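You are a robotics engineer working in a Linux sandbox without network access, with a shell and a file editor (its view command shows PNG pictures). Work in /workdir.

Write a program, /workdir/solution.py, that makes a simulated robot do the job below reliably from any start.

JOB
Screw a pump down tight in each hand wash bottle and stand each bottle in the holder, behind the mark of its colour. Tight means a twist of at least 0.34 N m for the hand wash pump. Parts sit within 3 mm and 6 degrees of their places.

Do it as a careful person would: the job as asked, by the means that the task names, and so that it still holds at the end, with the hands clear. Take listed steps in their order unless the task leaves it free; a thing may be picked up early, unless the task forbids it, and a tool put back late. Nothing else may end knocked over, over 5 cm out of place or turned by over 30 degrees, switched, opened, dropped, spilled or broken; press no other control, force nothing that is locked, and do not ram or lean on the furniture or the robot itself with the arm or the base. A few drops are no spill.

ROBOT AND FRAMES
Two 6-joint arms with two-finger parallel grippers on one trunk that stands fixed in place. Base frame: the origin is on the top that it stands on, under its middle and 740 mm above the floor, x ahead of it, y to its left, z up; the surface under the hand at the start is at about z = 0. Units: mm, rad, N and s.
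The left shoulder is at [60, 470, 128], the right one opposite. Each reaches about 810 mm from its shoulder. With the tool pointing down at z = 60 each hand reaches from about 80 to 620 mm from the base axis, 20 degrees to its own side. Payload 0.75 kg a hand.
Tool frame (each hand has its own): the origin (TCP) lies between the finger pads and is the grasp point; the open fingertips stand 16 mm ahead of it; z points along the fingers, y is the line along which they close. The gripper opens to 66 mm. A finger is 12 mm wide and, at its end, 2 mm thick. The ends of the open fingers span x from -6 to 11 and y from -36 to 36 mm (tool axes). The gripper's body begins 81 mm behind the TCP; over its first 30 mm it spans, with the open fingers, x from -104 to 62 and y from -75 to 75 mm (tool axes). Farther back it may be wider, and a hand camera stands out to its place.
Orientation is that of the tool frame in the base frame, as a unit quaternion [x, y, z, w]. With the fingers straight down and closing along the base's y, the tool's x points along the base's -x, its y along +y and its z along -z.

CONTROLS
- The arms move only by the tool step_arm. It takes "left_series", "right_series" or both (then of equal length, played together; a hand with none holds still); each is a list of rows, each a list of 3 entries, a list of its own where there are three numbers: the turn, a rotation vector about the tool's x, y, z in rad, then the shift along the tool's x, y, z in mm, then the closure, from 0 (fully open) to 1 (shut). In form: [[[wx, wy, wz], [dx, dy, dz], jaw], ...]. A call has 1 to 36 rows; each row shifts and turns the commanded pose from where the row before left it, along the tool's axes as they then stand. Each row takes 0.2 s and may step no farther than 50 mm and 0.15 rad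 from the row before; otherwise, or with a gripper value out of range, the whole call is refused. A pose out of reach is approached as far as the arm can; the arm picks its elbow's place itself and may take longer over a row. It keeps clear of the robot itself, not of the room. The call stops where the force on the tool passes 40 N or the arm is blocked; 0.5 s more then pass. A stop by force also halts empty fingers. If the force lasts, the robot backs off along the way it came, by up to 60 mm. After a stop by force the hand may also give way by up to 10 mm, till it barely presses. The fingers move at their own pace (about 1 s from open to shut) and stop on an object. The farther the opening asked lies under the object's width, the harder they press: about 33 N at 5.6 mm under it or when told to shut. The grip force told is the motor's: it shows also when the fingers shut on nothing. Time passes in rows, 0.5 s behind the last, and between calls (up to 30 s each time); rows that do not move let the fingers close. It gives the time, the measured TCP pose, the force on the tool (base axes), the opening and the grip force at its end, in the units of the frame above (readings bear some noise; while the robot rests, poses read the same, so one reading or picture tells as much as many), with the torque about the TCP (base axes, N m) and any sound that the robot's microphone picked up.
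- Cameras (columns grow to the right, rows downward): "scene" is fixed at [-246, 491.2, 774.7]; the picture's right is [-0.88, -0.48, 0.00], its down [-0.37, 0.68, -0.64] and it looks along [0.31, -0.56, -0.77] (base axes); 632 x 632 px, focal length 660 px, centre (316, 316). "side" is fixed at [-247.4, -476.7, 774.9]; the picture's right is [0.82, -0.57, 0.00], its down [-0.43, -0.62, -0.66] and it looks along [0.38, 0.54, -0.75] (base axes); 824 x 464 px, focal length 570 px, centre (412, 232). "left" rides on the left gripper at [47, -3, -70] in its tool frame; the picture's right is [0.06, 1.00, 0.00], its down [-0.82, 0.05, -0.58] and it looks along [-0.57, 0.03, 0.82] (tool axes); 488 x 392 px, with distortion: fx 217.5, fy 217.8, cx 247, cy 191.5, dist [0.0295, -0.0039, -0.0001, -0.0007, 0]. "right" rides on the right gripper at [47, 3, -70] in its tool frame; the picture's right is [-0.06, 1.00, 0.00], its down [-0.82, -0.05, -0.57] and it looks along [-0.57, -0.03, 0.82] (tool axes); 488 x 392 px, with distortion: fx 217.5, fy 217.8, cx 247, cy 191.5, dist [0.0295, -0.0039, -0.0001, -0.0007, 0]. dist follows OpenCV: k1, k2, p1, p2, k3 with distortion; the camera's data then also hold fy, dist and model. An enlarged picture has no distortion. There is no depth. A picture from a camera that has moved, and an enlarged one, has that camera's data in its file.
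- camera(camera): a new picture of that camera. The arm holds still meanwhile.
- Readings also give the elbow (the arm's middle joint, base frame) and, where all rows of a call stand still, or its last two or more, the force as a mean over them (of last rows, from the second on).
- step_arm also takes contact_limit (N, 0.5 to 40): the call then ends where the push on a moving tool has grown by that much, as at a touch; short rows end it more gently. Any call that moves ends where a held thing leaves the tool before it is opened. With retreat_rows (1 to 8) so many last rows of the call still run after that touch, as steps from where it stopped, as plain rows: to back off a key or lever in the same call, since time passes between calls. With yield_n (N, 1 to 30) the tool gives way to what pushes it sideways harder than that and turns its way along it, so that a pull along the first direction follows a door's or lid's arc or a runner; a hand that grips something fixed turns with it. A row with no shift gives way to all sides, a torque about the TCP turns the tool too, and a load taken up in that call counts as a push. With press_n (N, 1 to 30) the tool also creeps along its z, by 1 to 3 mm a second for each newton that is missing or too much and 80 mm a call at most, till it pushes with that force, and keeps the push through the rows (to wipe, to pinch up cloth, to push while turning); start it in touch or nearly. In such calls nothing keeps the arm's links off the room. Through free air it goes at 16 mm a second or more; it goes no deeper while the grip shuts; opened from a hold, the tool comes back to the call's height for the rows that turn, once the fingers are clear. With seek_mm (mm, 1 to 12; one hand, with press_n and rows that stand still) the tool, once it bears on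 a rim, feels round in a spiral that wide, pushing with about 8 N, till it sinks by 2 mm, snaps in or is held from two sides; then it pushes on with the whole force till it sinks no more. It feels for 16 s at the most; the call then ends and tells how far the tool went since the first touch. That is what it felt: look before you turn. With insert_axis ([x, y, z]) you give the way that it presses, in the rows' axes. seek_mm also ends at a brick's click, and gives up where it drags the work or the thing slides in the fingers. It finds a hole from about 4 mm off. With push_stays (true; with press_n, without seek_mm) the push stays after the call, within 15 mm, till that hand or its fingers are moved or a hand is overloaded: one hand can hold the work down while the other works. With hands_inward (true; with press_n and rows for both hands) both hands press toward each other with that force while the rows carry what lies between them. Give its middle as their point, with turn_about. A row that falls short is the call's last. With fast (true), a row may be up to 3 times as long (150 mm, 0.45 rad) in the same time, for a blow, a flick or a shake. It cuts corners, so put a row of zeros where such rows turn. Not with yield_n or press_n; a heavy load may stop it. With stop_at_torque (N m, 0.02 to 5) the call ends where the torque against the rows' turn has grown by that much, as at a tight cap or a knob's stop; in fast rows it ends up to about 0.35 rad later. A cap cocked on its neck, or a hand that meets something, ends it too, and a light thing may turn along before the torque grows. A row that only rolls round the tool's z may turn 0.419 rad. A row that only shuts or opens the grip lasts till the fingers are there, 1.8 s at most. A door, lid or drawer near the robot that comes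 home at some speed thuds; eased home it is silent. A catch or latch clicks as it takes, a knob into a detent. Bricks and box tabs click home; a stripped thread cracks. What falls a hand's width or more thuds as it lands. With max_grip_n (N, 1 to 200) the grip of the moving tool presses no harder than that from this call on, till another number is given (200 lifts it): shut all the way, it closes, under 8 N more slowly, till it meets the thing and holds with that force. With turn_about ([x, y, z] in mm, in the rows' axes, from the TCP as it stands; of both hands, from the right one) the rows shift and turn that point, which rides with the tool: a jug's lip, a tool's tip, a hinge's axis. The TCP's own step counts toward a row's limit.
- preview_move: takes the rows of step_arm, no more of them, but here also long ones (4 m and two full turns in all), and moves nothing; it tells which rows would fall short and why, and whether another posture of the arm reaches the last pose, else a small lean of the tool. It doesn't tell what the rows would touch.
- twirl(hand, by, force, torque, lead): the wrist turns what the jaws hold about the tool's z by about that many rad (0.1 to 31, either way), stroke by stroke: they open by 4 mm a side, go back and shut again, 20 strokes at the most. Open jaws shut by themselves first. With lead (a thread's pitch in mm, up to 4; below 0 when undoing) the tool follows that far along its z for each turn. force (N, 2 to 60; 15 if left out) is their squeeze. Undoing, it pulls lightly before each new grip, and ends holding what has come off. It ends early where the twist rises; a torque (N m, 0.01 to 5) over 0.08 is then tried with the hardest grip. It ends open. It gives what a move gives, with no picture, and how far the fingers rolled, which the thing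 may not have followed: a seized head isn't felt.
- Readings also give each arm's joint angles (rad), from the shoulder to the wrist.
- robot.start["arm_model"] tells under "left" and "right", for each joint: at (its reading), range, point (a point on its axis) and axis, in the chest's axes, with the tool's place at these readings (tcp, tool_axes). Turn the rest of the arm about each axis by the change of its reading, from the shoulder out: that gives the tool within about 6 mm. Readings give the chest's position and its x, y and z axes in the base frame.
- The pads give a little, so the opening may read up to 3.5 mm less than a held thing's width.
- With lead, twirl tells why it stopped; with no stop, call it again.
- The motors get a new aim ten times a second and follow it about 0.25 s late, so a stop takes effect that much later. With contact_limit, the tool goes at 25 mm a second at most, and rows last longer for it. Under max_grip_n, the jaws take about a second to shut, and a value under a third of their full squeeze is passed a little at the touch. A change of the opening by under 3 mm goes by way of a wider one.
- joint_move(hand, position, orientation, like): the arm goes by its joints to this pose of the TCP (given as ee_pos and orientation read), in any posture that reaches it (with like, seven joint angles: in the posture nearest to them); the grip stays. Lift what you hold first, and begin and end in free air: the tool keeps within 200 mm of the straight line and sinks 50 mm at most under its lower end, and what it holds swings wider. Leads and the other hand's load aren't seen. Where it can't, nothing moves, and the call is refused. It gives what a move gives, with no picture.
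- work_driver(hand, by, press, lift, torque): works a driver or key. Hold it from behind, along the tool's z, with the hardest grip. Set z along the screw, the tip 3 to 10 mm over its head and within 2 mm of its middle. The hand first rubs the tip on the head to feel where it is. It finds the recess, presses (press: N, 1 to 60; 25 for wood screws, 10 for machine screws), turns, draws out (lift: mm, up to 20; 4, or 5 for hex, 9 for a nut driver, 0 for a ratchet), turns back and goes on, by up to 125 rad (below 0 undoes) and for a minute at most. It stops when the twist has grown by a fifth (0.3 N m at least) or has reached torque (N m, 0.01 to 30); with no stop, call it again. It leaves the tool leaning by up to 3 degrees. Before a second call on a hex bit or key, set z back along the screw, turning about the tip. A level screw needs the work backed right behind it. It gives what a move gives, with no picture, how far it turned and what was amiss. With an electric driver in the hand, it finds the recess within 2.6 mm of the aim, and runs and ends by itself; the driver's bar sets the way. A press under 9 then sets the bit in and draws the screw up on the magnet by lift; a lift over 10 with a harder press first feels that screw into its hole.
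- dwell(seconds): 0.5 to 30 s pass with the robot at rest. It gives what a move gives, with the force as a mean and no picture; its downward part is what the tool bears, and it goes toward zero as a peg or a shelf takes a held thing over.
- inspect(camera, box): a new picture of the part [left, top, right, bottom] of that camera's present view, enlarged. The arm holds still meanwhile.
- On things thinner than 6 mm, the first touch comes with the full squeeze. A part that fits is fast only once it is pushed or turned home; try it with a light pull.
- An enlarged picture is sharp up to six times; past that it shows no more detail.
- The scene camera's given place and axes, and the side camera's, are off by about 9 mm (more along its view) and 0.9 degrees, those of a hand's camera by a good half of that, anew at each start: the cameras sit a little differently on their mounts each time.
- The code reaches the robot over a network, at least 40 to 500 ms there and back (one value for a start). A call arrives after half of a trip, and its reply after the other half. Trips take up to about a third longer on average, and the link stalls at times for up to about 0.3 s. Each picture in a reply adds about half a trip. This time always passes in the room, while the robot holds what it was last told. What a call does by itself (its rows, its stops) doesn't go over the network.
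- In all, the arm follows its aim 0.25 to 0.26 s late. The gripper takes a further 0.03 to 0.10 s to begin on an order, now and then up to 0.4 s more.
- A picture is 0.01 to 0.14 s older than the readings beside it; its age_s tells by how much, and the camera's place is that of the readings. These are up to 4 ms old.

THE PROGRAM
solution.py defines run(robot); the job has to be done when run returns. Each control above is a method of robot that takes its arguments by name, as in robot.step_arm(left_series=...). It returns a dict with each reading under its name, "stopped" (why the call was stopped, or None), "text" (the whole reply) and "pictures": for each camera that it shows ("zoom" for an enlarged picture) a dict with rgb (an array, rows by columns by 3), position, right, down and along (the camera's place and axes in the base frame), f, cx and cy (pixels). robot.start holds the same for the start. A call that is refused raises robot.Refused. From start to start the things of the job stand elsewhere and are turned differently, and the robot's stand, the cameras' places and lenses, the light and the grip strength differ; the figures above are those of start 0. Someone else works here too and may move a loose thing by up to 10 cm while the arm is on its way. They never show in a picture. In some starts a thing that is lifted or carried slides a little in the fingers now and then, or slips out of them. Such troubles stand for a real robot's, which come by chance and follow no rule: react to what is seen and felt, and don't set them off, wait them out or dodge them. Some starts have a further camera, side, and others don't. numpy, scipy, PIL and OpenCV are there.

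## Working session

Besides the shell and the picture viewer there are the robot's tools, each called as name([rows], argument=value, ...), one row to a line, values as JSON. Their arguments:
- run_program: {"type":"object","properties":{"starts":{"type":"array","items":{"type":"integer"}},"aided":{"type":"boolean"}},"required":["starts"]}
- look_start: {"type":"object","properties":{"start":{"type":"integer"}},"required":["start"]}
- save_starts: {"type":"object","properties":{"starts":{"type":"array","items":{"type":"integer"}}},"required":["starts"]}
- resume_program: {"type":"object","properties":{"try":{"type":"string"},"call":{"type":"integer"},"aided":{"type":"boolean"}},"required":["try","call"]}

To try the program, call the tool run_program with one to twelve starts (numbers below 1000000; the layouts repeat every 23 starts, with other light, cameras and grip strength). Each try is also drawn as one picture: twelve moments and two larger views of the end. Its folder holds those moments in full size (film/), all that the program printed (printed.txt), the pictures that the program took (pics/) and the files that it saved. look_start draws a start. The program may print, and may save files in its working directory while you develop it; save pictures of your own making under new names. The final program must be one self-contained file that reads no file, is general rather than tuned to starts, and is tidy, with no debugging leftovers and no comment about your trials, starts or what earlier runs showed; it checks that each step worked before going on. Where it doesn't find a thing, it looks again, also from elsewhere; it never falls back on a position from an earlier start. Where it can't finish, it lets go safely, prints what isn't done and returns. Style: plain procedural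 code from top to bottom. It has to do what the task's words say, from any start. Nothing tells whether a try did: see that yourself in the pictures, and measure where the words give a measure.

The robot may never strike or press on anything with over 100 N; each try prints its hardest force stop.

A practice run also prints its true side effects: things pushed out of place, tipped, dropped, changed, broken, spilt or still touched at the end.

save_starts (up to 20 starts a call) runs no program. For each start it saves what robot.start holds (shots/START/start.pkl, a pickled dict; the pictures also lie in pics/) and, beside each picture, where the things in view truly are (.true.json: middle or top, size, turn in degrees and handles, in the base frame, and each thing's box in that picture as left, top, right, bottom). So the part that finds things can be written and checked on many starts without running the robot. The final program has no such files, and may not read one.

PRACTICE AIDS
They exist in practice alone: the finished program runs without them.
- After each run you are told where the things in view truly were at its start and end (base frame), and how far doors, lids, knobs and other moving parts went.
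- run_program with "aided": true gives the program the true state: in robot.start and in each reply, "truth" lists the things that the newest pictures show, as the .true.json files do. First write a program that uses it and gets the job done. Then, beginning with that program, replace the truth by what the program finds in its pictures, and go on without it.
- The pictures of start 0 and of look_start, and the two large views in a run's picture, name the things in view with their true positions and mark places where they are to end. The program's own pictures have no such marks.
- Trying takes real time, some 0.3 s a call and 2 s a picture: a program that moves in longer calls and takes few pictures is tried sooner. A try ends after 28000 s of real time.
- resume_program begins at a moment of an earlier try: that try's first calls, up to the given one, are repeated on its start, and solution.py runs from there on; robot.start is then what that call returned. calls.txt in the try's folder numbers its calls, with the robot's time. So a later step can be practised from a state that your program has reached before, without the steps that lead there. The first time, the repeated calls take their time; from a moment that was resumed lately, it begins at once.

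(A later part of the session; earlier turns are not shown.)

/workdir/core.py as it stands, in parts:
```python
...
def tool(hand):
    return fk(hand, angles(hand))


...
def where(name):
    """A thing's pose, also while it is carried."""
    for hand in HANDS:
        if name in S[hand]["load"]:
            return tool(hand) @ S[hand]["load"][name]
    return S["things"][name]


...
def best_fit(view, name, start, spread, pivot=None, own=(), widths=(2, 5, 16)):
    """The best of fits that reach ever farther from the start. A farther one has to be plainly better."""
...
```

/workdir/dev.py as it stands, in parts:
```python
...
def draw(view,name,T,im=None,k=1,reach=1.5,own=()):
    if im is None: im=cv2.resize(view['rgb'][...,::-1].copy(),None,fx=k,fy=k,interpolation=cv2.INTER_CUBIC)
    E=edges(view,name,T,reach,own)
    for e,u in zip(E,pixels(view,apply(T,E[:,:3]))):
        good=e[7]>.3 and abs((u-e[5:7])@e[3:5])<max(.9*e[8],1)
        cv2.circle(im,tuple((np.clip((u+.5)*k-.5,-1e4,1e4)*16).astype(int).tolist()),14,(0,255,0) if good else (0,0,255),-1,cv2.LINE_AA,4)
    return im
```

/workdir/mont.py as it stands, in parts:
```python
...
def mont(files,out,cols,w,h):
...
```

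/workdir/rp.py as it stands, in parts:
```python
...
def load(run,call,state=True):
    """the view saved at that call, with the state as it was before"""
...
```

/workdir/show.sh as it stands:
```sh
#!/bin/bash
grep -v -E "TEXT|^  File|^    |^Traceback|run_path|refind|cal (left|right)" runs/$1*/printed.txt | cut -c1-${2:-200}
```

```bash
cd /workdir && ./show.sh 021_start8 170 | grep -v " roll " | tail -n +151; echo ======; ./show.sh 021_start10 160 | grep -v -E " roll |at grip|gripped"
```

```text
1024.1 #545 sight left purple bottle ([ 99.34 165.73   0.18] [ 0.13 -0.9   0.18] 0.95 182)
1031.4 #549 sight left purple bottle ([ 99.28 166.45  -0.19] [-0.06  0.71 -0.37] 0.95 179)
1035.7 #551 at grip [ 0.    0.    0.   -0.04 -0.64  0.52]
1038.2 #553 gripped [-0.    0.    0.    0.32 -0.43  0.28] F [-0.46 -0.37  1.1 ] M [-0.04  0.03  0.05] w 30.20 21.80
1041.4 #555 in hand purple bottle [-0.27  0.12  0.11  0.14 -0.93  0.19] [100.11 166.93  41.68] 0.95 152 F [ 0.6 -0.5 -4.4] M [-0.07 -0.02 -0.03] w 30.10 22.30
1050.3 #559 in hand purple bottle [-0.09  0.   -0.25  0.1  -0.06 -0.04] [ 191.05 -105.76   41.33] 0.93 152 F [-2.4  7.  -4.4] M [-0.05  0.05  0.04] w 30.10 21.80
1050.3 #563 in hand purple bottle [-0.02 -0.01 -0.07  0.02 -0.06 -0.03] [ 191.   -105.75   41.35] 0.92 152 F [-2.4  7.  -4.4] M [-0.05  0.05  0.04] w 30.10 21.80
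1060.1 #568 over [ 0.03 -1.57 25.71] F [ 1.8 -6.5 -0.7] M [0.09 0.   0.02] w 30.10 22.60
1062.6 #569 into [ 0.75 -2.59 17.14] F [ 2.1 -6.7  2.1] M [0.25 0.06 0.04] w 30.10 21.70
1062.6 #570 in hand purple bottle [-0.01 -0.   -0.06  0.01 -0.02 -0.01] [ 192.46 -109.75   24.14] 0.95 152 F [ 2.1 -6.7  2.1] M [0.25 0.06 0.04] w 30.10 21.70
1068.1 #573 down [ 0.45 -2.15  2.05] F [ 1.5 -4.6  6.7] M [ 0.03 -0.01 -0.03] w 30.20 22.00
1074.2 #577 sight left purple bottle ([ 191.4  -105.97    8.02] [-0.81  3.35  1.02] 0.88 177)
1074.2 #577 MARK stood purple bottle cpu 70 {'holder': [183.9, -60.0, -0.0], 'leaflet': [386.2, -57.9, -2.4], 'blue bottle': [33.0, -239.6, 0.0], 'purple bottle': [191.4,
1074.2 #577 SHIFT blue bottle right [187.71 -12.25   7.  ] 41.00 True
1085.4 #583 sight right blue bottle ([  31.92 -238.55    0.12] [-1.12  1.08  0.12] 0.94 202)
1090.8 #585 sight right blue bottle ([  32.32 -239.01   -0.18] [ 0.4  -0.46 -0.3 ] 0.89 165)
1095.1 #587 at grip [ 0.    0.   -0.01  0.23 -0.16  0.26]
1097.2 #589 gripped [ 0.    0.   -0.    0.55 -0.48  0.25] F [-0.39  1.15  0.05] M [0.06 0.   0.03] w 30.00 22.20
1100.3 #591 in hand blue bottle [-1.1  -0.08  0.1   1.11 -0.72 -0.38] [  31.45 -238.74   42.64] 0.85 121 F [-0.1  0.  -3.1] M [0.03 0.04 0.01] w 30.00 21.70
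1107.2 #593 in hand blue bottle [ 0.62  0.09  0.21 -0.21 -0.24  0.31] [188.36 -11.86  42.71] 0.81 119 F [-2.1 -6.5 -2.9] M [ 0.08 -0.05  0.01] w 30.00 21.70
1107.2 #597 in hand blue bottle [ 0.06 -0.01 -0.03 -0.05 -0.    0.03] [188.48 -11.8   42.68] 0.82 119 F [-2.1 -6.5 -2.9] M [ 0.08 -0.05  0.01] w 30.00 21.70
1117.5 #602 over [-2.05 -0.91 25.25] F [ 0.7  3.1 -1.6] M [-0.06 -0.04  0.  ] w 30.00 21.80
1120.0 #603 into [-0.3  -0.95 14.64] F [ 2.1  5.2 -1.6] M [-0.01  0.04  0.03] w 30.00 21.90
1120.0 #604 in hand blue bottle [ 1.08 -0.38 -0.   -0.13 -0.28  0.01] [189.76 -12.17  21.64] 0.89 116 F [ 2.1  5.2 -1.6] M [-0.01  0.04  0.03] w 30.00 21.90
1125.6 #607 down [0.25 0.05 0.78] F [0.  3.5 6.9] M [-0.15 -0.1  -0.1 ] w 30.00 21.90
1130.8 #611 sight right blue bottle ([187.87 -10.39   7.44] [-0.09  1.81  0.44] 0.85 210)
1130.8 #611 MARK stood blue bottle cpu 75 {'holder': [183.9, -60.0, -0.0], 'leaflet': [386.2, -57.9, -2.4], 'blue bottle': [187.9, -10.4, 7.4], 'purple bottle': [191.4, -
Both pumps are tight and both bottles stand in the holder.
1135.6 #614 MARK end cpu 78 {'holder': [183.2, -60.0, 0.2], 'leaflet': [388.2, -56.0, -0.7], 'blue bottle': [185.0, -12.7, 7.0], 'purple bottle': [190.9, -104.4, 7.0]}
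======
 174.4 #69 MARK surveyed cpu 20 {'leaflet': [377.4, 104.4, 0.9], 'holder': [180.7, 23.9, 0.1], 'blue bottle': [166.4, -151.4, -0.0], 'purple bottle': [11.2, 145
 174.4 #69 SHIFT second pump right [ 250.  -315.    15.8] 8.00 True
 199.8 #77 sight right second pump ([ 105.16 -315.45   15.84] [-0.34  0.09 -0.01] 1.00 198)
 202.5 #79 sight right second pump ([ 105.16 -315.61   15.63] [-0.01 -0.16 -0.21] 0.99 194)
 213.5 #87 in hand second pump [-0.    0.15 -0.07  0.73 -0.52  0.23] [ 106.6  -314.55   23.8 ] 0.99 165 F [ 0.7 -1.1 -2.4] M [ 0.06 -0.04  0.05] w 30.20 32.70
 217.9 #89 in hand second pump [-0.18  0.07 -0.11 -0.   -0.06 -0.11] [ 250.35 -312.22   23.27] 0.99 166 F [-2.1 -2.2 -0.4] M [ 0.05 -0.09 -0.08] w 30.20 32.70
 222.0 #91 down [ 0.96  1.52 -0.62] F [1.4 1.1 4.6] M [-0.01  0.06  0.05] w 30.20 33.00
 227.7 #95 sight right second pump ([ 251.05 -313.4    15.76] [ 0.09  0.08 -0.04] 1.00 197)
 227.7 #95 STATION blue bottle second pump right [ 160. -225.    0.] -1.31
 232.3 #96 SHIFT blue bottle right [ 160. -225.    0.] 8.00 True
 238.1 #100 sight right blue bottle ([ 166.8  -151.17    0.17] [0.39 0.23 0.19] 0.96 113)
 243.9 #103 sight right blue bottle ([ 166.44 -151.32   -0.19] [-0.36 -0.15 -0.36] 0.97 112)
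 254.1 #110 in hand blue bottle [ 0.36  0.17  0.42 -0.18  0.52  0.29] [ 166.04 -151.02    7.62] 0.95 84 F [ 0.1 -0.7 -4.9] M [ 0.05 -0.06  0.03] w 24.40 33.00
 257.1 #112 in hand blue bottle [ 0.14 -0.12  0.05  0.18  0.19 -0.2 ] [ 161.07 -223.09    9.49] 0.96 85 F [ 1.2  3.9 -1.5] M [ 0.05  0.   -0.07] w 24.40 32.40
 262.8 #115 down [ 0.53 -1.4  -0.69] F [ 0.3 -1.1  7.2] M [-0.05  0.03  0.02] w 24.40 33.60
 269.0 #119 sight right blue bottle ([ 160.61 -226.67   -0.08] [ 0.09 -0.27 -0.08] 0.97 114)
 288.2 #127 sight left blue bottle ([ 161.58 -226.55    0.46] [0.96 0.12 0.54] 0.96 125)
 292.4 #130 sight left blue bottle ([ 161.5  -226.76    1.95] [-0.08 -0.21  1.49] 0.76 131)
 303.4 #137 MARK steadied blue bottle cpu 29 {'leaflet': [377.4, 104.4, 0.9], 'holder': [180.7, 23.9, 0.1], 'blue bottle': [161.5, -226.8, 1.9], 'purple bottle'
 309.7 #142 sight right second pump ([ 250.84 -312.9    15.25] [-0.22  0.5  -0.52] 0.99 137)
 312.8 #144 sight right second pump ([ 251.   -312.91   15.25] [ 0.16 -0.01  0.  ] 0.99 127)
 328.2 #153 in hand second pump [ 1.03 -0.21 -1.23  0.35  0.03  0.18] [ 245.15 -331.48   45.18] 0.96 90 F [-0.1  0.8 -2.8] M [-0.02 -0.05 -0.03] w 30.00 33.00
 336.6 #155 in hand second pump [ 0.56 -1.76  0.26 -0.24 -0.05  0.63] [ 165.09 -227.18  227.47] 0.77 96 F [-1.7 -1.4 -1. ] M [ 0.06 -0.04  0.03] w 30.00 33.00
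 336.6 #156 neck [ 1.08  0.06 -0.15] 0.91 124
 342.1 #159 in hand second pump [-0.21  0.   -0.08 -0.    0.03 -0.02] [ 166.27 -226.8   201.79] 0.75 95 F [0.2 0.2 2.3] M [-0.05  0.07  0.02] w 30.00 32.30
 346.3 #161 in hand second pump [ 0.34 -0.05  0.12  0.02  0.   -0.2 ] [ 162.86 -226.99  149.22] 0.82 80 F [ 1.  -0.5  1. ] M [-0.04  0.04  0.02] w 30.00 33.00
 352.5 #165 in hand second pump [ 0.18 -0.77  0.01  0.07  0.05 -0.57] [ 162.82 -227.46  126.01] 0.80 77 F [-0.8 -0.4 -2. ] M [-0.02 -0.05  0.02] w 30.00 32.90
 355.9 #167 in hand second pump [ 0.28  0.42  0.01  0.01 -0.06  0.46] [ 164.   -225.9   119.37] 0.83 79 F [ -1.7 -12.2  21.5] M [-0.34  0.24  0.04] w 30.00 32.8
 362.7 #169 in hand second pump [-0.15  0.13 -0.14 -0.06  0.05  0.45] [ 164.28 -226.96  229.44] 0.86 98 F [-0.5 -0.3 -1.9] M [ 0.06 -0.08 -0.03] w 30.00 33.10
 362.7 #170 neck [ 0.01 -0.04  0.03] 0.90 129
 368.0 #173 in hand second pump [ 2.25  1.03  1.06 -0.4  -0.14  0.95] [ 165.21 -226.75  201.25] 0.85 90 F [-0.2  0.7  1.3] M [-0.07  0.04  0.04] w 30.00 32.50
 372.1 #175 in hand second pump [-0.77 -1.07 -0.82  0.34  0.12 -0.79] [ 163.29 -226.88  149.31] 0.84 79 F [1.8 0.2 1.6] M [-0.04  0.1   0.02] w 30.00 32.50
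 376.2 #177 in hand second pump [ 1.51  7.    0.16 -0.24 -0.11  5.3 ] [ 160.01 -223.4   123.12] 0.86 74 F [-0.2  0.1  1.6] M [-0.03  0.06  0.05] w 30.00 33.20
 380.0 #179 in hand second pump [ 0.81  1.53  0.3  -0.14 -0.03  1.06] [ 159.04 -223.66  116.62] 0.95 75 F [0.6 3.3 3.7] M [0.21 0.09 0.08] w 30.00 33.20
 386.7 #181 in hand second pump [ 1.02  0.75  0.28 -0.38 -0.05 -0.32] [ 163.63 -227.56  229.67] 0.88 79 F [-0.7  0.5 -2.7] M [ 0.03 -0.07  0.  ] w 30.00 33.10
 386.7 #182 neck [1.43 0.58 0.26] 0.72 110
 394.7 #187 in hand second pump [ 0.44  0.18 -0.01 -0.03  0.02  0.22] [ 166.25 -226.15  201.04] 0.88 78 F [0.  0.9 2.6] M [-0.08  0.04 -0.01] w 30.00 33.30
 398.9 #189 in hand second pump [ 0.35 -7.75 -0.66  1.56  0.81  5.06] [ 161.86 -222.95  146.18] 0.84 79 F [2.8 0.  4.1] M [-0.23 -0.04  0.06] w 30.00 32.90
 404.4 #191 in hand second pump [ 0.23 -0.65 -0.31  0.02  0.21  0.59] [ 165.07 -226.3   228.92] 0.67 105 F [-0.2  0.5 -1.8] M [-0.03 -0.09  0.01] w 30.00 32.60
 404.4 #192 neck [ 1.51  0.59 -0.56] 0.81 127
Trouble: the second pump does not go into the blue bottle
 404.4 #192 MARK trouble cpu 33 {'leaflet': [377.4, 104.4, 0.9], 'holder': [180.7, 23.9, 0.1], 'blue bottle': [164.1, -226.2, 0.0], 'purple bottle': [11.2, 145.
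 420.0 #196 down [ 0.04 -0.9  -1.52] F [ 0.6 -0.2  1.4] M [ 0.    0.04 -0.03] w 30.00 32.80
 425.4 #200 sight right second pump ([ 250.55 -319.54   15.27] [-0.49 -5.73 -0.53] 0.98 150)
 452.4 #211 MARK let go cpu 34 {'leaflet': [377.4, 104.4, 0.9], 'holder': [180.7, 23.9, 0.1], 'blue bottle': [164.1, -226.2, 0.0], 'purple bottle': [11.2, 145.2
 463.4 #217 MARK surveyed cpu 36 {'leaflet': [378.5, 103.9, 0.4], 'holder': [181.8, 23.8, 0.1], 'blue bottle': [163.5, -227.0, 0.0], 'purple bottle': [11.1, 144
 463.4 #217 SHIFT first pump left [190.  285.   15.8] 8.00 True
 478.0 #225 sight left first pump ([ 90.78 218.81  15.59] [-0.06  0.43 -0.22] 0.99 191)
 481.9 #228 sight left first pump ([ 90.84 218.78  15.45] [ 0.06 -0.03 -0.15] 0.99 183)
 494.0 #237 in hand first pump [ 0.51 -0.2  -0.3  -0.23 -1.11  0.1 ] [ 91.43 214.72  25.31] 1.00 147 F [ 0.4 -0.8 -3.4] M [-0.08 -0.05  0.03] w 30.30 33.10
 499.5 #240 in hand first pump [-0.11  0.08 -0.04  0.01 -0.1  -0.03] [189.34 282.89  24.67] 1.00 148 F [ 1.4 -2.9 -0.7] M [ 0.02  0.05 -0.03] w 30.30 32.70
 503.9 #242 down [ 0.08 -0.86 -0.6 ] F [ 0.1 -0.9  5. ] M [0.09 0.05 0.01] w 30.30 32.60
 509.1 #246 sight left first pump ([189.88 284.12  15.63] [-0.21 -0.02 -0.17] 1.00 192)
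 509.1 #246 STATION purple bottle first pump left [ 10. 240.   0.] 2.12
 517.1 #247 SHIFT purple bottle left [ 10. 240.   0.] 8.00 True
 523.7 #251 sight left purple bottle ([ 11.87 143.9    0.37] [ 0.81 -1.01  0.31] 0.98 115)
 528.7 #253 sight left purple bottle ([ 12.1  144.25   0.01] [ 0.22  0.35 -0.36] 0.96 112)
 537.2 #259 in hand purple bottle [-0.09 -0.1   0.23  0.14 -0.26  0.14] [ 11.37 141.45   9.31] 0.96 87 F [ 0.1  0.6 -3.6] M [-0.06  0.02 -0.04] w 24.30 33.30
 542.0 #262 in hand purple bottle [-0.07 -0.05  0.3   0.11 -0.09 -0.13] [ 11.34 237.4    9.44] 0.96 88 F [ 0.3 -3.2 -1.8] M [-0.04  0.04 -0.05] w 24.30 32.80
 548.7 #266 down [ 0.3  -0.99 -0.25] F [-0.1  0.   9.1] M [ 0.24 -0.19  0.04] w 24.30 33.00
 553.9 #270 sight left purple bottle ([ 10.1  239.16  -0.11] [-0.2   0.15 -0.11] 0.96 111)
 572.5 #278 sight right purple bottle ([ 10.94 239.92   0.54] [0.84 0.76 0.65] 0.91 128)
 576.6 #281 sight right purple bottle ([ 10.53 240.28   0.48] [-0.41  0.36 -0.06] 0.88 120)
 587.8 #288 MARK steadied purple bottle cpu 45 {'leaflet': [378.5, 103.9, 0.4], 'holder': [181.8, 23.8, 0.1], 'blue bottle': [163.5, -227.0, 0.0], 'purple bottl
 597.9 #293 sight left first pump ([190.4  284.32  15.49] [ 0.52  0.2  -0.14] 1.00 154)
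 600.6 #295 sight left first pump ([190.39 284.48  15.56] [-0.01  0.16  0.07] 1.00 138)
 612.8 #303 in hand first pump [ 1.55 -0.13 -0.88  0.04 -0.37 -0.24] [185.06 269.75  48.68] 0.97 100 F [ 0.2 -0.3 -2.4] M [-0.09 -0.05  0.  ] w 30.10 33.30
 628.3 #306 in hand first pump [-0.29 -0.13  0.21 -0.17 -0.01  0.29] [  9.48 237.69 227.14] 0.95 100 F [-0.9 -0.8  0.8] M [-0.03  0.08  0.  ] w 30.10 33.00
 628.3 #307 neck [ 0.09 -1.01  0.19] 0.95 126
 637.2 #313 in hand first pump [ 0.22  0.04 -0.1   0.06  0.   -0.1 ] [  8.86 237.12 201.37] 0.95 99 F [-0.2 -0.8  1.3] M [ 0.03 -0.05 -0.03] w 30.10 32.60
 641.4 #315 in hand first pump [ 1.16 -1.43  0.31 -0.09  0.04  0.32] [ 10.67 239.23 149.57] 0.96 79 F [-0.4 -0.4  2. ] M [ 0.05 -0.07  0.03] w 30.10 33.00
 645.3 #317 in hand first pump [ 0.47  0.01  0.15  0.06 -0.08 -0.11] [ 11.42 238.98 125.85] 0.90 77 F [-0.2 -0.6  2. ] M [ 0.05 -0.06  0.06] w 30.10 33.30
 648.6 #319 in hand first pump [-0.06  1.37 -0.06 -0.    0.04  0.27] [ 11.43 238.13 113.04] 0.88 77 F [-1.   0.5  3.9] M [0.14 0.   0.02] w 30.10 33.10
 666.2 #325 sight left purple bottle ([ 10.26 238.99  -0.13] [-0.36 -0.27 -0.13] 0.94 156)
 666.2 #325 collar [ 10.58 238.83 112.12] [ 0.01 -0.    1.  ] 1.00 81
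 711.6 #353 sight left purple bottle ([ 10.43 238.1   -0.16] [-0.16 -0.73 -0.16] 0.94 158)
 711.6 #353 collar [ 10.49 238.3  109.55] [-0.    0.01  1.  ] 1.00 76
 744.7 #372 sight left purple bottle ([ 10.65 238.19  -0.09] [ 0.16 -0.11 -0.09] 0.94 171)
 744.7 #372 collar [ 10.97 237.66 107.41] [-0.   -0.01  1.  ] 1.00 81
 765.0 #386 sight left purple bottle ([ 11.33 238.68  -0.02] [ 0.36  1.03 -0.02] 0.92 155)
 765.0 #386 collar [ 11.5  238.15 106.59] [-0. -0.  1.] 1.00 80
 765.0 #386 TIGHT purple bottle 0.51 0.40 106.59
 783.6 #392 MARK fitted purple bottle cpu 50 {'leaflet': [378.5, 103.9, 0.4], 'holder': [181.8, 23.8, 0.1], 'blue bottle': [163.5, -227.0, 0.0], 'purple bottle'
 783.6 #392 STATION blue bottle second pump right [ 163.51 -227.03    0.  ] -1.30
 802.1 #400 sight left blue bottle ([ 165.43 -226.67    0.6 ] [1.91 0.37 0.6 ] 0.94 125)
 805.1 #402 sight left blue bottle ([ 165.59 -226.79    1.66] [ 0.17 -0.12  1.06] 0.98 130)
 816.1 #409 MARK steadied blue bottle cpu 54 {'leaflet': [378.5, 103.9, 0.4], 'holder': [181.8, 23.8, 0.1], 'blue bottle': [165.6, -226.8, 1.7], 'purple bottle'
 826.0 #417 sight right second pump ([ 250.54 -319.47   15.15] [-0.36 -0.07 -0.67] 0.99 138)
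 829.1 #419 sight right second pump ([ 250.34 -319.41   15.17] [-0.2   0.06  0.02] 0.98 125)
 841.5 #426 in hand second pump [-0.7   0.72  0.91 -0.48 -0.33  0.05] [ 245.23 -337.83   44.81] 0.97 84 F [ 0.4  1.4 -2.4] M [-0.02 -0.06 -0.02] w 29.90 33.10
 850.2 #428 in hand second pump [ 1.83  0.32 -0.63 -0.94  0.39  0.25] [ 170.52 -227.01  228.01] 0.78 80 F [0.3 0.6 2.2] M [ 0.03  0.05 -0.04] w 29.70 32.90
 850.2 #429 neck [-2.44  0.56 -1.15] 0.92 105
 856.9 #433 in hand second pump [ 0.83 -0.13  0.1   0.12 -0.07 -0.23] [ 166.06 -225.66  201.1 ] 0.82 77 F [ 0.  -0.4  1.8] M [-0.05  0.05  0.04] w 29.70 33.30
 861.0 #435 in hand second pump [-1.75 -1.78 -0.48  0.17  0.32 -1.55] [ 163.23 -226.26  150.33] 0.92 72 F [1.5 0.6 1.1] M [-0.03  0.05  0.04] w 29.70 33.00
 868.9 #440 in hand second pump [ 0.37 -0.65  0.22  0.04 -0.18 -0.24] [ 163.39 -225.79  126.71] 0.84 71 F [-2.1  0.6  0.3] M [ 0.    0.03 -0.01] w 29.70 33.40
 872.3 #442 in hand second pump [ 0.81 -5.49  0.53  0.95 -0.02  0.98] [ 162.46 -222.88  118.97] 0.81 79 F [-2.9 -8.9 19.6] M [-0.24 -0.03 -0.04] w 29.80 32.70
 878.9 #444 in hand second pump [ 2.13  2.34 -0.34 -0.77  0.04  0.68] [ 164.4  -225.19  228.2 ] 0.87 95 F [-0.2 -0.2 -1.8] M [-0.07 -0.11  0.01] w 29.70 33.20
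 878.9 #445 neck [-0.6   0.64 -0.47] 0.99 131
 886.9 #450 in hand second pump [ 0.09  0.29 -0.1   0.1   0.02 -0.14] [ 165.96 -224.38  203.23] 0.79 97 F [ 2.1 -0.4  1.2] M [-0.05  0.04  0.08] w 29.70 32.90
 891.1 #452 in hand second pump [ 0.21  0.05  0.07 -0.03  0.01  0.05] [ 161.34 -224.94  150.47] 0.84 75 F [0.  0.6 1.8] M [-0.07  0.04  0.05] w 29.70 33.20
 896.3 #455 in hand second pump [ 1.43  6.25  0.14 -0.21 -0.02  4.67] [ 159.52 -221.69  123.46] 0.82 73 F [-1.6 -1.1 -0.7] M [ 0.01 -0.07 -0.07] w 29.70 33.10
 900.2 #457 in hand second pump [ 1.41  2.09  0.51 -0.24 -0.07  1.49] [ 160.38 -222.04  116.85] 0.91 72 F [1.6 0.4 6.8] M [0.07 0.1  0.12] w 29.70 32.90
 907.1 #459 in hand second pump [ 1.19  1.21  0.38 -0.5  -0.26 -0.66] [ 162.63 -225.68  230.7 ] 0.85 74 F [-0.6  0.4 -2.9] M [ 0.03 -0.05 -0.02] w 29.70 32.80
 907.1 #460 neck [-0.21 -1.07 -0.47] 0.71 120
 914.0 #464 in hand second pump [ 1.23 -0.27  0.49  0.06 -0.01  0.74] [ 163.98 -222.59  205.59] 0.85 80 F [-1.2 -2.   8.5] M [-0.4   0.12  0.04] w 29.70 33.20
 914.0 #465    STOP stopped in row 12 (right hand): the force on the tool passed its limit at 40 N (the readings are from after the stop); the commanded pose is
Trouble: the right arm was stopped while it held the second pump
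 917.9 #465 MARK trouble cpu 59 {'leaflet': [378.5, 103.9, 0.4], 'holder': [181.8, 23.8, 0.1], 'blue bottle': [162.6, -225.6, 0.0], 'purple bottle': [11.5, 238.
 937.8 #472 down [0.69 1.45 1.06] F [ 0.1  3.  11.5] M [-0.16 -0.19  0.07] w 28.20 32.90
 944.1 #476 sight right second pump ([ 249.58 -321.73   15.43] [-1.44 -3.77 -0.37] 0.96 137)
 972.3 #487 MARK let go cpu 60 {'leaflet': [378.5, 103.9, 0.4], 'holder': [181.8, 23.8, 0.1], 'blue bottle': [162.6, -225.6, 0.0], 'purple bottle': [11.5, 238.1
 972.3 #489 MARK surveyed cpu 61 {'leaflet': [378.3, 103.2, 0.3], 'holder': [181.7, 22.7, 0.2], 'blue bottle': [162.5, -226.3, 0.0], 'purple bottle': [11.4, 237
 972.3 #489 STATION blue bottle second pump right [ 162.46 -226.3     0.  ] -1.30
 993.9 #498 sight left blue bottle ([ 164.98 -226.68    0.85] [ 2.52 -0.38  0.83] 0.96 125)
 998.0 #501 sight left blue bottle ([ 165.1  -226.67    1.92] [0.12 0.01 1.07] 0.77 131)
1009.3 #508 MARK steadied blue bottle cpu 65 {'leaflet': [378.3, 103.2, 0.3], 'holder': [181.7, 22.7, 0.2], 'blue bottle': [165.1, -226.7, 1.9], 'purple bottle'
1015.4 #513 sight right second pump ([ 249.67 -322.1    15.52] [-0.19 -0.34 -0.3 ] 0.98 138)
1018.3 #515 sight right second pump ([ 249.77 -322.07   15.12] [ 0.1   0.02 -0.4 ] 0.97 126)
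1031.7 #523 in hand second pump [-0.46  0.33  0.15 -1.4  -0.51 -0.01] [ 246.81 -338.41   45.42] 0.96 84 F [-0.9  0.9 -3.1] M [ 0.01 -0.04  0.02] w 29.70 32.80
1040.1 #525 in hand second pump [ 0.57 -0.67  0.48 -0.35  0.07  0.88] [ 168.52 -225.75  228.4 ] 0.78 83 F [-0.1  0.   1.2] M [ 0.01 -0.1  -0.02] w 29.70 33.20
1040.1 #526 neck [-1.83 -0.13 -0.84] 0.87 117
1046.8 #530 in hand second pump [ 2.02 -0.36  0.71 -0.32 -0.29  0.79] [ 168.11 -224.81  200.83] 0.79 85 F [1.2 0.  1.5] M [-0.07  0.06  0.03] w 29.70 32.70
1052.1 #533 in hand second pump [-0.73 -1.13 -0.4   0.22 -0.01 -0.94] [ 164.12 -226.81  149.48] 0.81 72 F [ 2.3  2.3 -0.1] M [-0.05 -0.03 -0.04] w 29.70 33.30
1057.4 #536 in hand second pump [-0.55 -1.1   0.02  0.04  0.02 -0.94] [ 163.86 -226.51  126.41] 0.77 72 F [ 3.2  2.2 -1. ] M [-0.05  0.04  0.  ] w 29.70 32.70
1060.8 #538 in hand second pump [ 0.47 -2.09 -0.05  0.78  0.25  0.81] [ 164.91 -222.93  119.37] 0.76 76 F [-0.1 -5.6 16.2] M [-0.24  0.23  0.14] w 29.60 32.80
1067.4 #540 in hand second pump [-0.72 -0.32 -0.25 -0.04  0.1   0.04] [ 168.1  -224.91  229.41] 0.83 96 F [-0.3  0.7 -3.9] M [ 0.07 -0.03 -0.05] w 29.60 33.00
1067.4 #541 neck [ 0.77  0.99 -0.38] 0.96 128
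1075.4 #546 in hand second pump [ 2.79  1.92 -0.9  -1.33  0.21 -0.57] [ 168.18 -224.33  208.37] 0.84 91 F [ 0.  -2.   9.7] M [-0.34  0.07  0.07] w 29.90 33.00
1078.8 #548 in hand second pump [ 0.36  0.07 -0.1   0.12  0.07 -0.19] [ 166.91 -225.59  232.35] 0.82 91 F [ 1.2 -1.2 -2.6] M [ 0.12  0.   -0.01] w 29.90 32.90
1078.8 #549 neck [0.3  0.05 0.1 ] 0.90 129
1084.3 #552 in hand second pump [-0.23 -0.57 -0.24  0.07 -0.06 -0.18] [ 167.92 -224.75  204.18] 0.79 91 F [0.6 1.1 3. ] M [-0.07  0.04  0.01] w 29.90 33.00
1088.7 #554 in hand second pump [ 0.24  0.67  0.14 -0.01 -0.02  0.16] [ 164.59 -225.29  151.21] 0.81 74 F [0.3 0.2 1.9] M [-0.04  0.05  0.03] w 29.90 32.90
1093.7 #557 in hand second pump [ 0.36 -0.29  0.27  0.08 -0.01 -0.34] [ 164.79 -225.96  126.77] 0.78 74 F [ 2.4  1.7 -0.8] M [0.07 0.   0.02] w 29.90 33.00
1097.1 #559 in hand second pump [ 0.35 -1.13  0.13  0.19 -0.05  0.12] [ 165.51 -223.91  119.69] 0.80 74 F [ 0.5 -5.6 12.4] M [-0.31  0.1   0.03] w 29.90 33.70
1103.7 #561 in hand second pump [-0.59  0.24 -0.35  0.    0.16  0.37] [ 167.71 -224.4   232.13] 0.83 95 F [-1.  -0.3 -3.3] M [ 0.08 -0.08 -0.02] w 29.90 32.70
1103.7 #562 neck [ 0.2  -0.02 -0.04] 0.94 131
Trouble: the second pump does not go into the blue bottle
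1103.7 #562 MARK trouble cpu 69 {'leaflet': [378.3, 103.2, 0.3], 'holder': [181.7, 22.7, 0.2], 'blue bottle': [164.5, -225.8, 0.0], 'purple bottle': [11.4, 237.
1119.2 #566 down [0.1  0.85 1.35] F [0.4 0.3 1.7] M [0.03 0.06 0.01] w 29.90 33.10
1124.6 #570 sight right second pump ([ 249.79 -322.89   15.48] [-0.09 -1.67 -0.32] 0.96 155)
1151.0 #580 MARK let go cpu 70 {'leaflet': [378.3, 103.2, 0.3], 'holder': [181.7, 22.7, 0.2], 'blue bottle': [164.5, -225.8, 0.0], 'purple bottle': [11.4, 237.5
1151.0 #582 MARK surveyed cpu 71 {'leaflet': [378.4, 104.1, 0.5], 'holder': [181.7, 23.9, 0.1], 'blue bottle': [164.0, -226.1, 0.0], 'purple bottle': [11.4, 238
1151.0 #582 STATION blue bottle second pump right [ 163.99 -226.14    0.  ] -1.30
1171.8 #591 sight left blue bottle ([ 165.71 -226.36    0.62] [ 1.72 -0.23  0.6 ] 0.97 125)
1175.9 #594 sight left blue bottle ([ 166.1  -226.65    1.92] [ 0.39 -0.29  1.31] 0.72 131)
1183.5 #598 MARK steadied blue bottle cpu 74 {'leaflet': [378.4, 104.1, 0.5], 'holder': [181.7, 23.9, 0.1], 'blue bottle': [166.1, -226.6, 1.9], 'purple bottle'
1191.0 #604 sight right second pump ([ 249.74 -322.84   15.4 ] [-0.23 -0.29 -0.43] 0.98 141)
1193.9 #606 sight right second pump ([ 249.49 -322.7    15.04] [-0.25  0.14 -0.36] 0.96 126)
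1203.5 #611 in hand second pump [-0.79  1.11  0.14 -0.24  0.49  0.  ] [ 246.37 -341.88   45.92] 0.95 81 F [-0.7  1.2 -3.1] M [ 0.   -0.05 -0.01] w 29.70 33.20
1213.4 #614 in hand second pump [ 0.33 -0.22  0.4  -0.28  0.2   0.91] [ 168.92 -226.59  229.86] 0.81 84 F [0.13 0.73 1.55] M [ 0.02  0.01 -0.09] w 29.70 33.50
1213.4 #615 neck [-0.32  0.49  0.06] 0.85 114
1220.2 #619 in hand second pump [ 0.21 -0.66 -0.02  0.03 -0.09 -0.31] [ 169.76 -225.97  202.1 ] 0.80 84 F [0.3 0.1 1.6] M [-0.04  0.08  0.01] w 29.70 32.80
1224.4 #621 in hand second pump [ 1.37 -0.21 -1.66 -1.12  0.64 -1.32] [ 167.27 -227.97  150.09] 0.91 68 F [0.6 0.4 2.6] M [-0.05  0.07  0.04] w 29.70 32.90
1228.1 #623 in hand second pump [ 1.23  0.21  0.39  0.02 -0.2   0.22] [ 165.59 -226.66  125.94] 0.88 73 F [0.  0.4 1.6] M [-0.09  0.   -0.02] w 29.70 33.30
1231.0 #625 in hand second pump [ 0.78  0.77  0.17  0.07 -0.15  0.53] [ 166.23 -225.4   119.16] 0.80 71 F [-0.1 -9.6 16.2] M [-0.23  0.25  0.14] w 29.70 33.30
1237.8 #627 in hand second pump [ 0.73 -0.8   0.12 -0.11 -0.   -0.01] [ 169.4  -226.81  230.32] 0.79 82 F [ 0.3  0.1 -2. ] M [ 0.06 -0.04 -0.04] w 29.70 32.80
1237.8 #628 neck [-0.39 -0.17  0.54] 0.86 110
1244.5 #632 in hand second pump [-0.39  0.54 -0.09  0.07  0.03  0.05] [ 169.67 -225.9   203.44] 0.75 79 F [ 0.9 -0.7  1. ] M [-0.02  0.06  0.02] w 29.70 33.00
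1248.6 #634 in hand second pump [ 0.23 -1.41  0.17  0.   -0.14 -0.89] [ 166.96 -227.29  150.24] 0.86 72 F [ 0.2 -0.3  2.2] M [-0.05  0.04  0.04] w 29.70 32.60
1257.6 #640 in hand second pump [ 0.31  0.49  0.04 -0.05 -0.04  0.5 ] [ 166.22 -226.38  125.54] 0.78 73 F [ 2.5  1.3 -0.5] M [-0.05 -0.04 -0.01] w 29.70 33.20
1260.6 #642 in hand second pump [ 0.06 -1.84  0.14  0.56  0.15  0.25] [ 166.92 -224.43  119.55] 0.80 76 F [-1.1 -9.5 16.1] M [-0.33  0.27  0.17] w 29.70 33.00
1267.3 #644 in hand second pump [-0.56 -0.24 -0.26  0.06  0.11  0.1 ] [ 169.65 -227.36  230.34] 0.75 89 F [-0.1  0.7 -3.5] M [ 0.08 -0.07 -0.02] w 29.70 32.70
1267.3 #645 neck [-0.04 -0.23  0.25] 0.90 124
1276.4 #651 in hand second pump [-0.41  0.14 -0.17  0.06  0.06 -0.12] [ 169.56 -226.77  202.78] 0.75 88 F [0.5 0.  1.3] M [-0.06  0.02  0.  ] w 29.70 32.80
1285.5 #657 in hand second pump [ 0.06 -0.84  0.18 -0.09  0.04 -0.62] [ 167.13 -227.6   150.61] 0.84 74 F [ 2.19  1.19 -1.25] M [ 0.03 -0.09 -0.02] w 29.70 32.7
1290.7 #660 in hand second pump [ 0.38 -0.78  0.19 -0.03 -0.16 -0.41] [ 165.09 -227.55  126.24] 0.78 75 F [ 1.2  1.6 -1.3] M [-0.01 -0.09  0.01] w 29.70 33.30
1294.0 #662 in hand second pump [ 0.58  1.5   0.06  0.01 -0.03  1.3 ] [ 165.3  -226.42  113.46] 0.76 75 F [ 0.6 -1.3  4.9] M [-0.2  -0.01  0.04] w 29.70 32.70
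1312.8 #668 sight right blue bottle ([ 165.34 -227.03   -0.13] [-0.   -0.48 -0.13] 0.92 158)
1312.8 #668 collar [ 165.32 -227.44  112.1 ] [-0. -0.  1.] 1.00 82
1357.0 #695 sight right blue bottle ([ 165.48 -226.81   -0.01] [ 0.16  0.63 -0.01] 0.93 156)
1357.0 #695 collar [ 165.39 -227.1   109.92] [-0.   -0.01  1.  ] 1.00 77
1395.8 #718 sight right blue bottle ([ 165.32 -226.82    0.  ] [-0.07  0.29  0.  ] 0.95 172)
1395.8 #718 collar [ 165.42 -226.57  108.16] [-0.    0.01  1.  ] 1.00 81
1415.0 #731 sight right blue bottle ([ 165.19 -226.98   -0.19] [-0.24 -0.41 -0.19] 0.94 155)
1415.0 #731 collar [ 165.12 -226.93  107.04] [0. 0. 1.] 0.99 81
1415.0 #731 TIGHT blue bottle 0.63 0.41 107.04
1438.2 #738 MARK fitted blue bottle cpu 82 {'leaflet': [378.4, 104.1, 0.5], 'holder': [181.7, 23.9, 0.1], 'blue bottle': [165.1, -226.9, 0.0], 'purple bottle': 
1438.2 #738 SHIFT purple bottle left [194.16 -22.31   7.  ] 41.00 True
1445.8 #744 sight left purple bottle ([ 11.44 238.59   0.22] [0.07 0.31 0.15] 0.94 181)
1451.4 #747 sight left purple bottle ([ 11.34 238.79   0.11] [-0.1  0.2 -0.1] 0.96 174)
1462.8 #754 in hand purple bottle [-0.59  0.24  0.08 -0.2  -0.61 -0.24] [ 11.73 237.99  42.39] 0.89 139 F [-0.1 -0.3 -3.8] M [-0.04 -0.03 -0.01] w 29.90 33.10
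1470.9 #757 in hand purple bottle [-0.04 -0.05 -0.24  0.17 -0.13 -0.12] [194.65 -22.44  43.32] 0.92 139 F [-1.4  4.5 -2.6] M [ 0.05 -0.02 -0.03] w 29.90 32.80
1470.9 #761 in hand purple bottle [-0.    0.01 -0.04  0.   -0.01 -0.05] [194.64 -22.43  43.37] 0.93 139 F [-1.4  4.5 -2.6] M [ 0.05 -0.02 -0.03] w 29.90 32.80
1475.8 #762 over [ 0.65  0.38 24.62] F [ 0.8 -1.1 -0.4] M [ 0.03 -0.03 -0.02] w 29.90 33.00
1478.4 #763 into [-2.   -1.36 13.04] F [ 0.7 -0.9 -0.5] M [0.06 0.01 0.01] w 29.90 33.00
1478.4 #764 in hand purple bottle [-0.08  0.    0.09  0.02  0.08  0.01] [192.41 -23.61  20.03] 0.87 139 F [ 0.7 -0.9 -0.5] M [0.06 0.01 0.01] w 29.90 33.00
1482.8 #766 down [-0.87  0.04  2.08] F [ 0.4 -2.  11.8] M [ 0.43 -0.18 -0.02] w 29.90 32.70
1488.1 #770 sight left purple bottle ([193.6  -21.96   7.72] [0.32 0.31 0.72] 0.92 178)
1488.1 #770 MARK stood purple bottle cpu 85 {'leaflet': [378.4, 104.1, 0.5], 'holder': [181.7, 23.9, 0.1], 'blue bottle': [165.1, -226.9, 0.0], 'purple bottle':
1488.1 #770 SHIFT blue bottle right [180.73  71.74   7.  ] 41.00 True
1499.3 #775 sight right blue bottle ([ 166.3  -226.31   -0.44] [ 1.18  0.62 -0.44] 1.00 205)
1503.3 #777 sight right blue bottle ([ 165.89 -226.57   -0.32] [-0.41 -0.26  0.12] 0.99 178)
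1513.4 #783 in hand blue bottle [-0.12  0.55  0.11  0.39  0.3   0.3 ] [ 164.17 -227.35   41.7 ] 0.89 140 F [ 0.   0.  -4.6] M [0.1  0.02 0.06] w 29.70 33.00
1527.3 #787 in hand blue bottle [-0.39 -0.02 -0.21 -0.01 -0.16  0.06] [179.53  71.37  39.99] 0.75 142 F [-1.6 -4.4 -2.3] M [-0.03 -0.04  0.04] w 29.70 32.60
1527.3 #792 in hand blue bottle [-0.05 -0.   -0.03  0.04  0.01 -0.13] [179.63  71.41  40.12] 0.76 142 F [-1.6 -4.4 -2.3] M [-0.03 -0.04  0.04] w 29.70 32.60
1538.6 #797 over [-1.16 -1.21 22.91] F [ 0.9  4.9 -2.9] M [-0.07  0.07 -0.03] w 29.70 32.90
1541.3 #798 into [-1.69  0.88 15.98] F [ 2.   8.6 -0.8] M [-0.07 -0.01 -0.03] w 29.70 33.00
1541.3 #799 in hand blue bottle [-0.09 -0.01  0.14 -0.04  0.02  0.15] [179.2   72.6   22.82] 0.73 141 F [ 2.   8.6 -0.8] M [-0.07 -0.01 -0.03] w 29.70 33.00
1545.9 #801 down [-0.57 -1.72  1.23] F [-0.2 -0.9  2.2] M [-0.12  0.01 -0.01] w 29.70 32.70
1551.2 #805 sight right blue bottle ([179.48  69.52   7.52] [-0.68 -0.5   0.52] 0.74 203)
1551.2 #805 MARK stood blue bottle cpu 91 {'leaflet': [378.4, 104.1, 0.5], 'holder': [181.7, 23.9, 0.1], 'blue bottle': [179.5, 69.5, 7.5], 'purple bottle': [19
Both pumps are tight and both bottles stand in the holder.
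1559.3 #808 MARK end cpu 93 {'leaflet': [377.5, 104.4, 1.3], 'holder': [180.9, 23.8, 0.3], 'blue bottle': [177.9, 68.6, 7.0], 'purple bottle': [191.3, -20.4, 7.
```

```bash
cd /workdir && cat rp.py dev.py mont.py; ls runs/021_start10 | head; ls runs/021_start10/pics | sed -n '150,190p'
```

```text
from dev import *
import glob,os,re
def plog(*a): print(*a)
core.log=plog; core.mark=lambda *a:None
def load(run,call,state=True):
    """the view saved at that call, with the state as it was before"""
    run=glob.glob('/workdir/runs/'+run+'*')[0]
    calls=sorted(int(os.path.basename(f)[1:-4]) for f in glob.glob(run+'/v*.pkl'))
    pics=sorted([f for f in glob.glob(run+'/pics/*.png') if not os.path.basename(f).startswith('000')],key=lambda f:int(os.path.basename(f).split('_')[0]))
    v=pickle.load(open(f'{run}/v{call}.pkl','rb'))
    f=pics[calls.index(call)+len(pics)-len(calls)]
    v['rgb']=cv2.imread(f)[...,::-1].copy()
    view=developed(v,v); view['file']=f
    if state:
        S.setdefault('floor',0); S.setdefault('random',np.random.default_rng(0)); S.update(v['state'])
    return view
def state(run,call):
    run=glob.glob('/workdir/runs/'+run+'*')[0]
    S.update(pickle.load(open(f'{run}/s{call}.pkl','rb')))
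import json,pickle,sys,time
from core import *
import core
np.set_printoptions(precision=2,suppress=True,linewidth=170)
def truth_all(s):
    T={}
    for c in ('scene','side','left','right'):
        try: t=json.load(open(f'/workdir/shots/{s}/pics/000_{c}.true.json'))['things']
        except Exception: continue
        for x in t: T[(x['name'],tuple(x['centre']))]=x
    return list(T.values())
def lying_pump(x):
    d=heading(np.radians(x['yaw']+90)); side=np.cross(d,UP)
    nx=np.cos(.3)*side-np.sin(.3)*UP
    return frame(np.array(x['centre'])-36*d-14.5*nx,-d,nx)
def things_of(tr):
    W={}
    b=sorted([x for x in tr if 'bottle' in x['name'] and 'holder' not in x['name']],key=lambda x:x['centre'][1])
    for x,c in zip(b,COLOURS): W[c+' bottle']=flat(*x['centre'][:2])
    for i,x in enumerate(sorted([x for x in tr if 'pump' in x['name']],key=lambda x:x['centre'][1])): W[('first','second')[i]+' pump']=lying_pump(x)
    for x in tr:
        for k in('holder','leaflet'):
            if k in x['name']: W[k]=flat(*x['centre'][:2],np.radians(x['yaw']))
    return W
def setup(s):
    st=pickle.load(open(f'/workdir/shots/{s}/start.pkl','rb'))
    S['now']=st; S['floor']=0; S['random']=np.random.default_rng(0)
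    for h in HANDS: S[h]=dict(base=np.eye(4),offset=np.zeros(6),load={},jaw=0,drag=np.zeros(6),laden=False,steadies=None)
    S['collar']={}; S['tight']=set(); S['pumps']=['first pump','second pump']; core.log=lambda *a:None; core.mark=core.log
    S['things']=things_of(truth_all(s))
    if 'leaflet' not in S['things']: S['things']['leaflet']=flat(450,130,-np.pi/2)
    return st
MOUNT0={'left':frame([47.3,-2.9,-70.8],[-0.574,0.035,0.818],[0.0605,0.998,0]),'right':frame([47.2,2.6,-70.4],[-0.574,-0.034,0.818],[-0.06,0.998,0])}
def setup_cams(st):
    S['lens']=st['pictures']; S['fixed']={c:given_eye(p) for c,p in st['pictures'].items() if c not in HANDS}
    for h in HANDS: S[h]['mount']=MOUNT[h]
def draw(view,name,T,im=None,k=1,reach=1.5,own=()):
    if im is None: im=cv2.resize(view['rgb'][...,::-1].copy(),None,fx=k,fy=k,interpolation=cv2.INTER_CUBIC)
    E=edges(view,name,T,reach,own)
    for e,u in zip(E,pixels(view,apply(T,E[:,:3]))):
        good=e[7]>.3 and abs((u-e[5:7])@e[3:5])<max(.9*e[8],1)
        cv2.circle(im,tuple((np.clip((u+.5)*k-.5,-1e4,1e4)*16).astype(int).tolist()),14,(0,255,0) if good else (0,0,255),-1,cv2.LINE_AA,4)
    return im
import sys,cv2,numpy as np
def mont(files,out,cols,w,h):
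    ims=[]
    for f in files:
        im=cv2.imread(f) if isinstance(f,str) else f
        if im is None: im=np.zeros((h,w,3),np.uint8)
        s=min(w/im.shape[1],h/im.shape[0])
        im=cv2.resize(im,None,fx=s,fy=s,interpolation=cv2.INTER_AREA if s<1 else cv2.INTER_CUBIC)
        c=np.zeros((h,w,3),np.uint8); c[:im.shape[0],:im.shape[1]]=im[:h,:w]
        if isinstance(f,str): cv2.putText(c,f[-34:],(3,14),0,0.45,(0,255,255),1)
        ims.append(c)
    while len(ims)%cols: ims.append(np.zeros((h,w,3),np.uint8))
    cv2.imwrite(out,np.vstack([np.hstack(ims[i:i+cols]) for i in range(0,len(ims),cols)]))
if __name__=='__main__':
    mont(sys.argv[5:],sys.argv[1],int(sys.argv[2]),int(sys.argv[3]),int(sys.argv[4]))
calls.txt
film
film.png
pics
printed.txt
s137.pkl
s192.pkl
s211.pkl
s217.pkl
s288.pkl
233_zoom.png
246_left.json
246_left.png
247_right.json
247_right.png
250_left.json
250_left.png
256_left.json
256_left.png
257_right.json
257_right.png
258_scene.json
258_scene.png
260_zoom.json
260_zoom.png
263_zoom.json
263_zoom.png
272_zoom.json
272_zoom.png
275_zoom.json
275_zoom.png
282_zoom.json
282_zoom.png
285_left.json
285_left.png
286_right.json
286_right.png
287_zoom.json
287_zoom.png
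290_zoom.json
290_zoom.png
296_zoom.json
296_zoom.png
299_zoom.json
299_zoom.png
307_zoom.json
307_zoom.png
313_left.json
313_left.png
314_scene.json
314_scene.png
```

```bash
cd /workdir && cat > t.py <<'E'
from rp import *
from mont import mont
ims=[]
for run,calls,hand,pump in (('021_start10',(153,155,159,161,165,167,177,179),'right','second pump'),('021_start8',(147,155,157,171),'right','second pump')):
  for c in calls:
    v=load(run,c); T=where(pump)
    f=best_fit(v,pump,T,[0.04, 0.1, 0.08, 2.5, 1, 3.5], tool(hand))
    k=480/max(v['rgb'].shape)
    im=draw(v,pump,f[0],k=k); cv2.putText(im,'%d %.2f'%(c,f[1]),(3,14),0,.5,(0,255,255)); ims.append(im); print(c,v['rgb'].shape,v['f'])
mont(ims,'v/a.png',4,480,480)
E
OPENBLAS_NUM_THREADS=1 python3 t.py
```

```text
153 (392, 488, 3) 383.5
155 (392, 488, 3) 407.5
159 (392, 488, 3) 415.2
161 (392, 488, 3) 416.7
165 (392, 488, 3) 413.4
167 (392, 488, 3) 411.9
177 (392, 488, 3) 412.0
179 (392, 488, 3) 419.7
147 (392, 488, 3) 420.1
155 (392, 488, 3) 421.6
157 (392, 488, 3) 420.1
171 (392, 488, 3) 421.7
```

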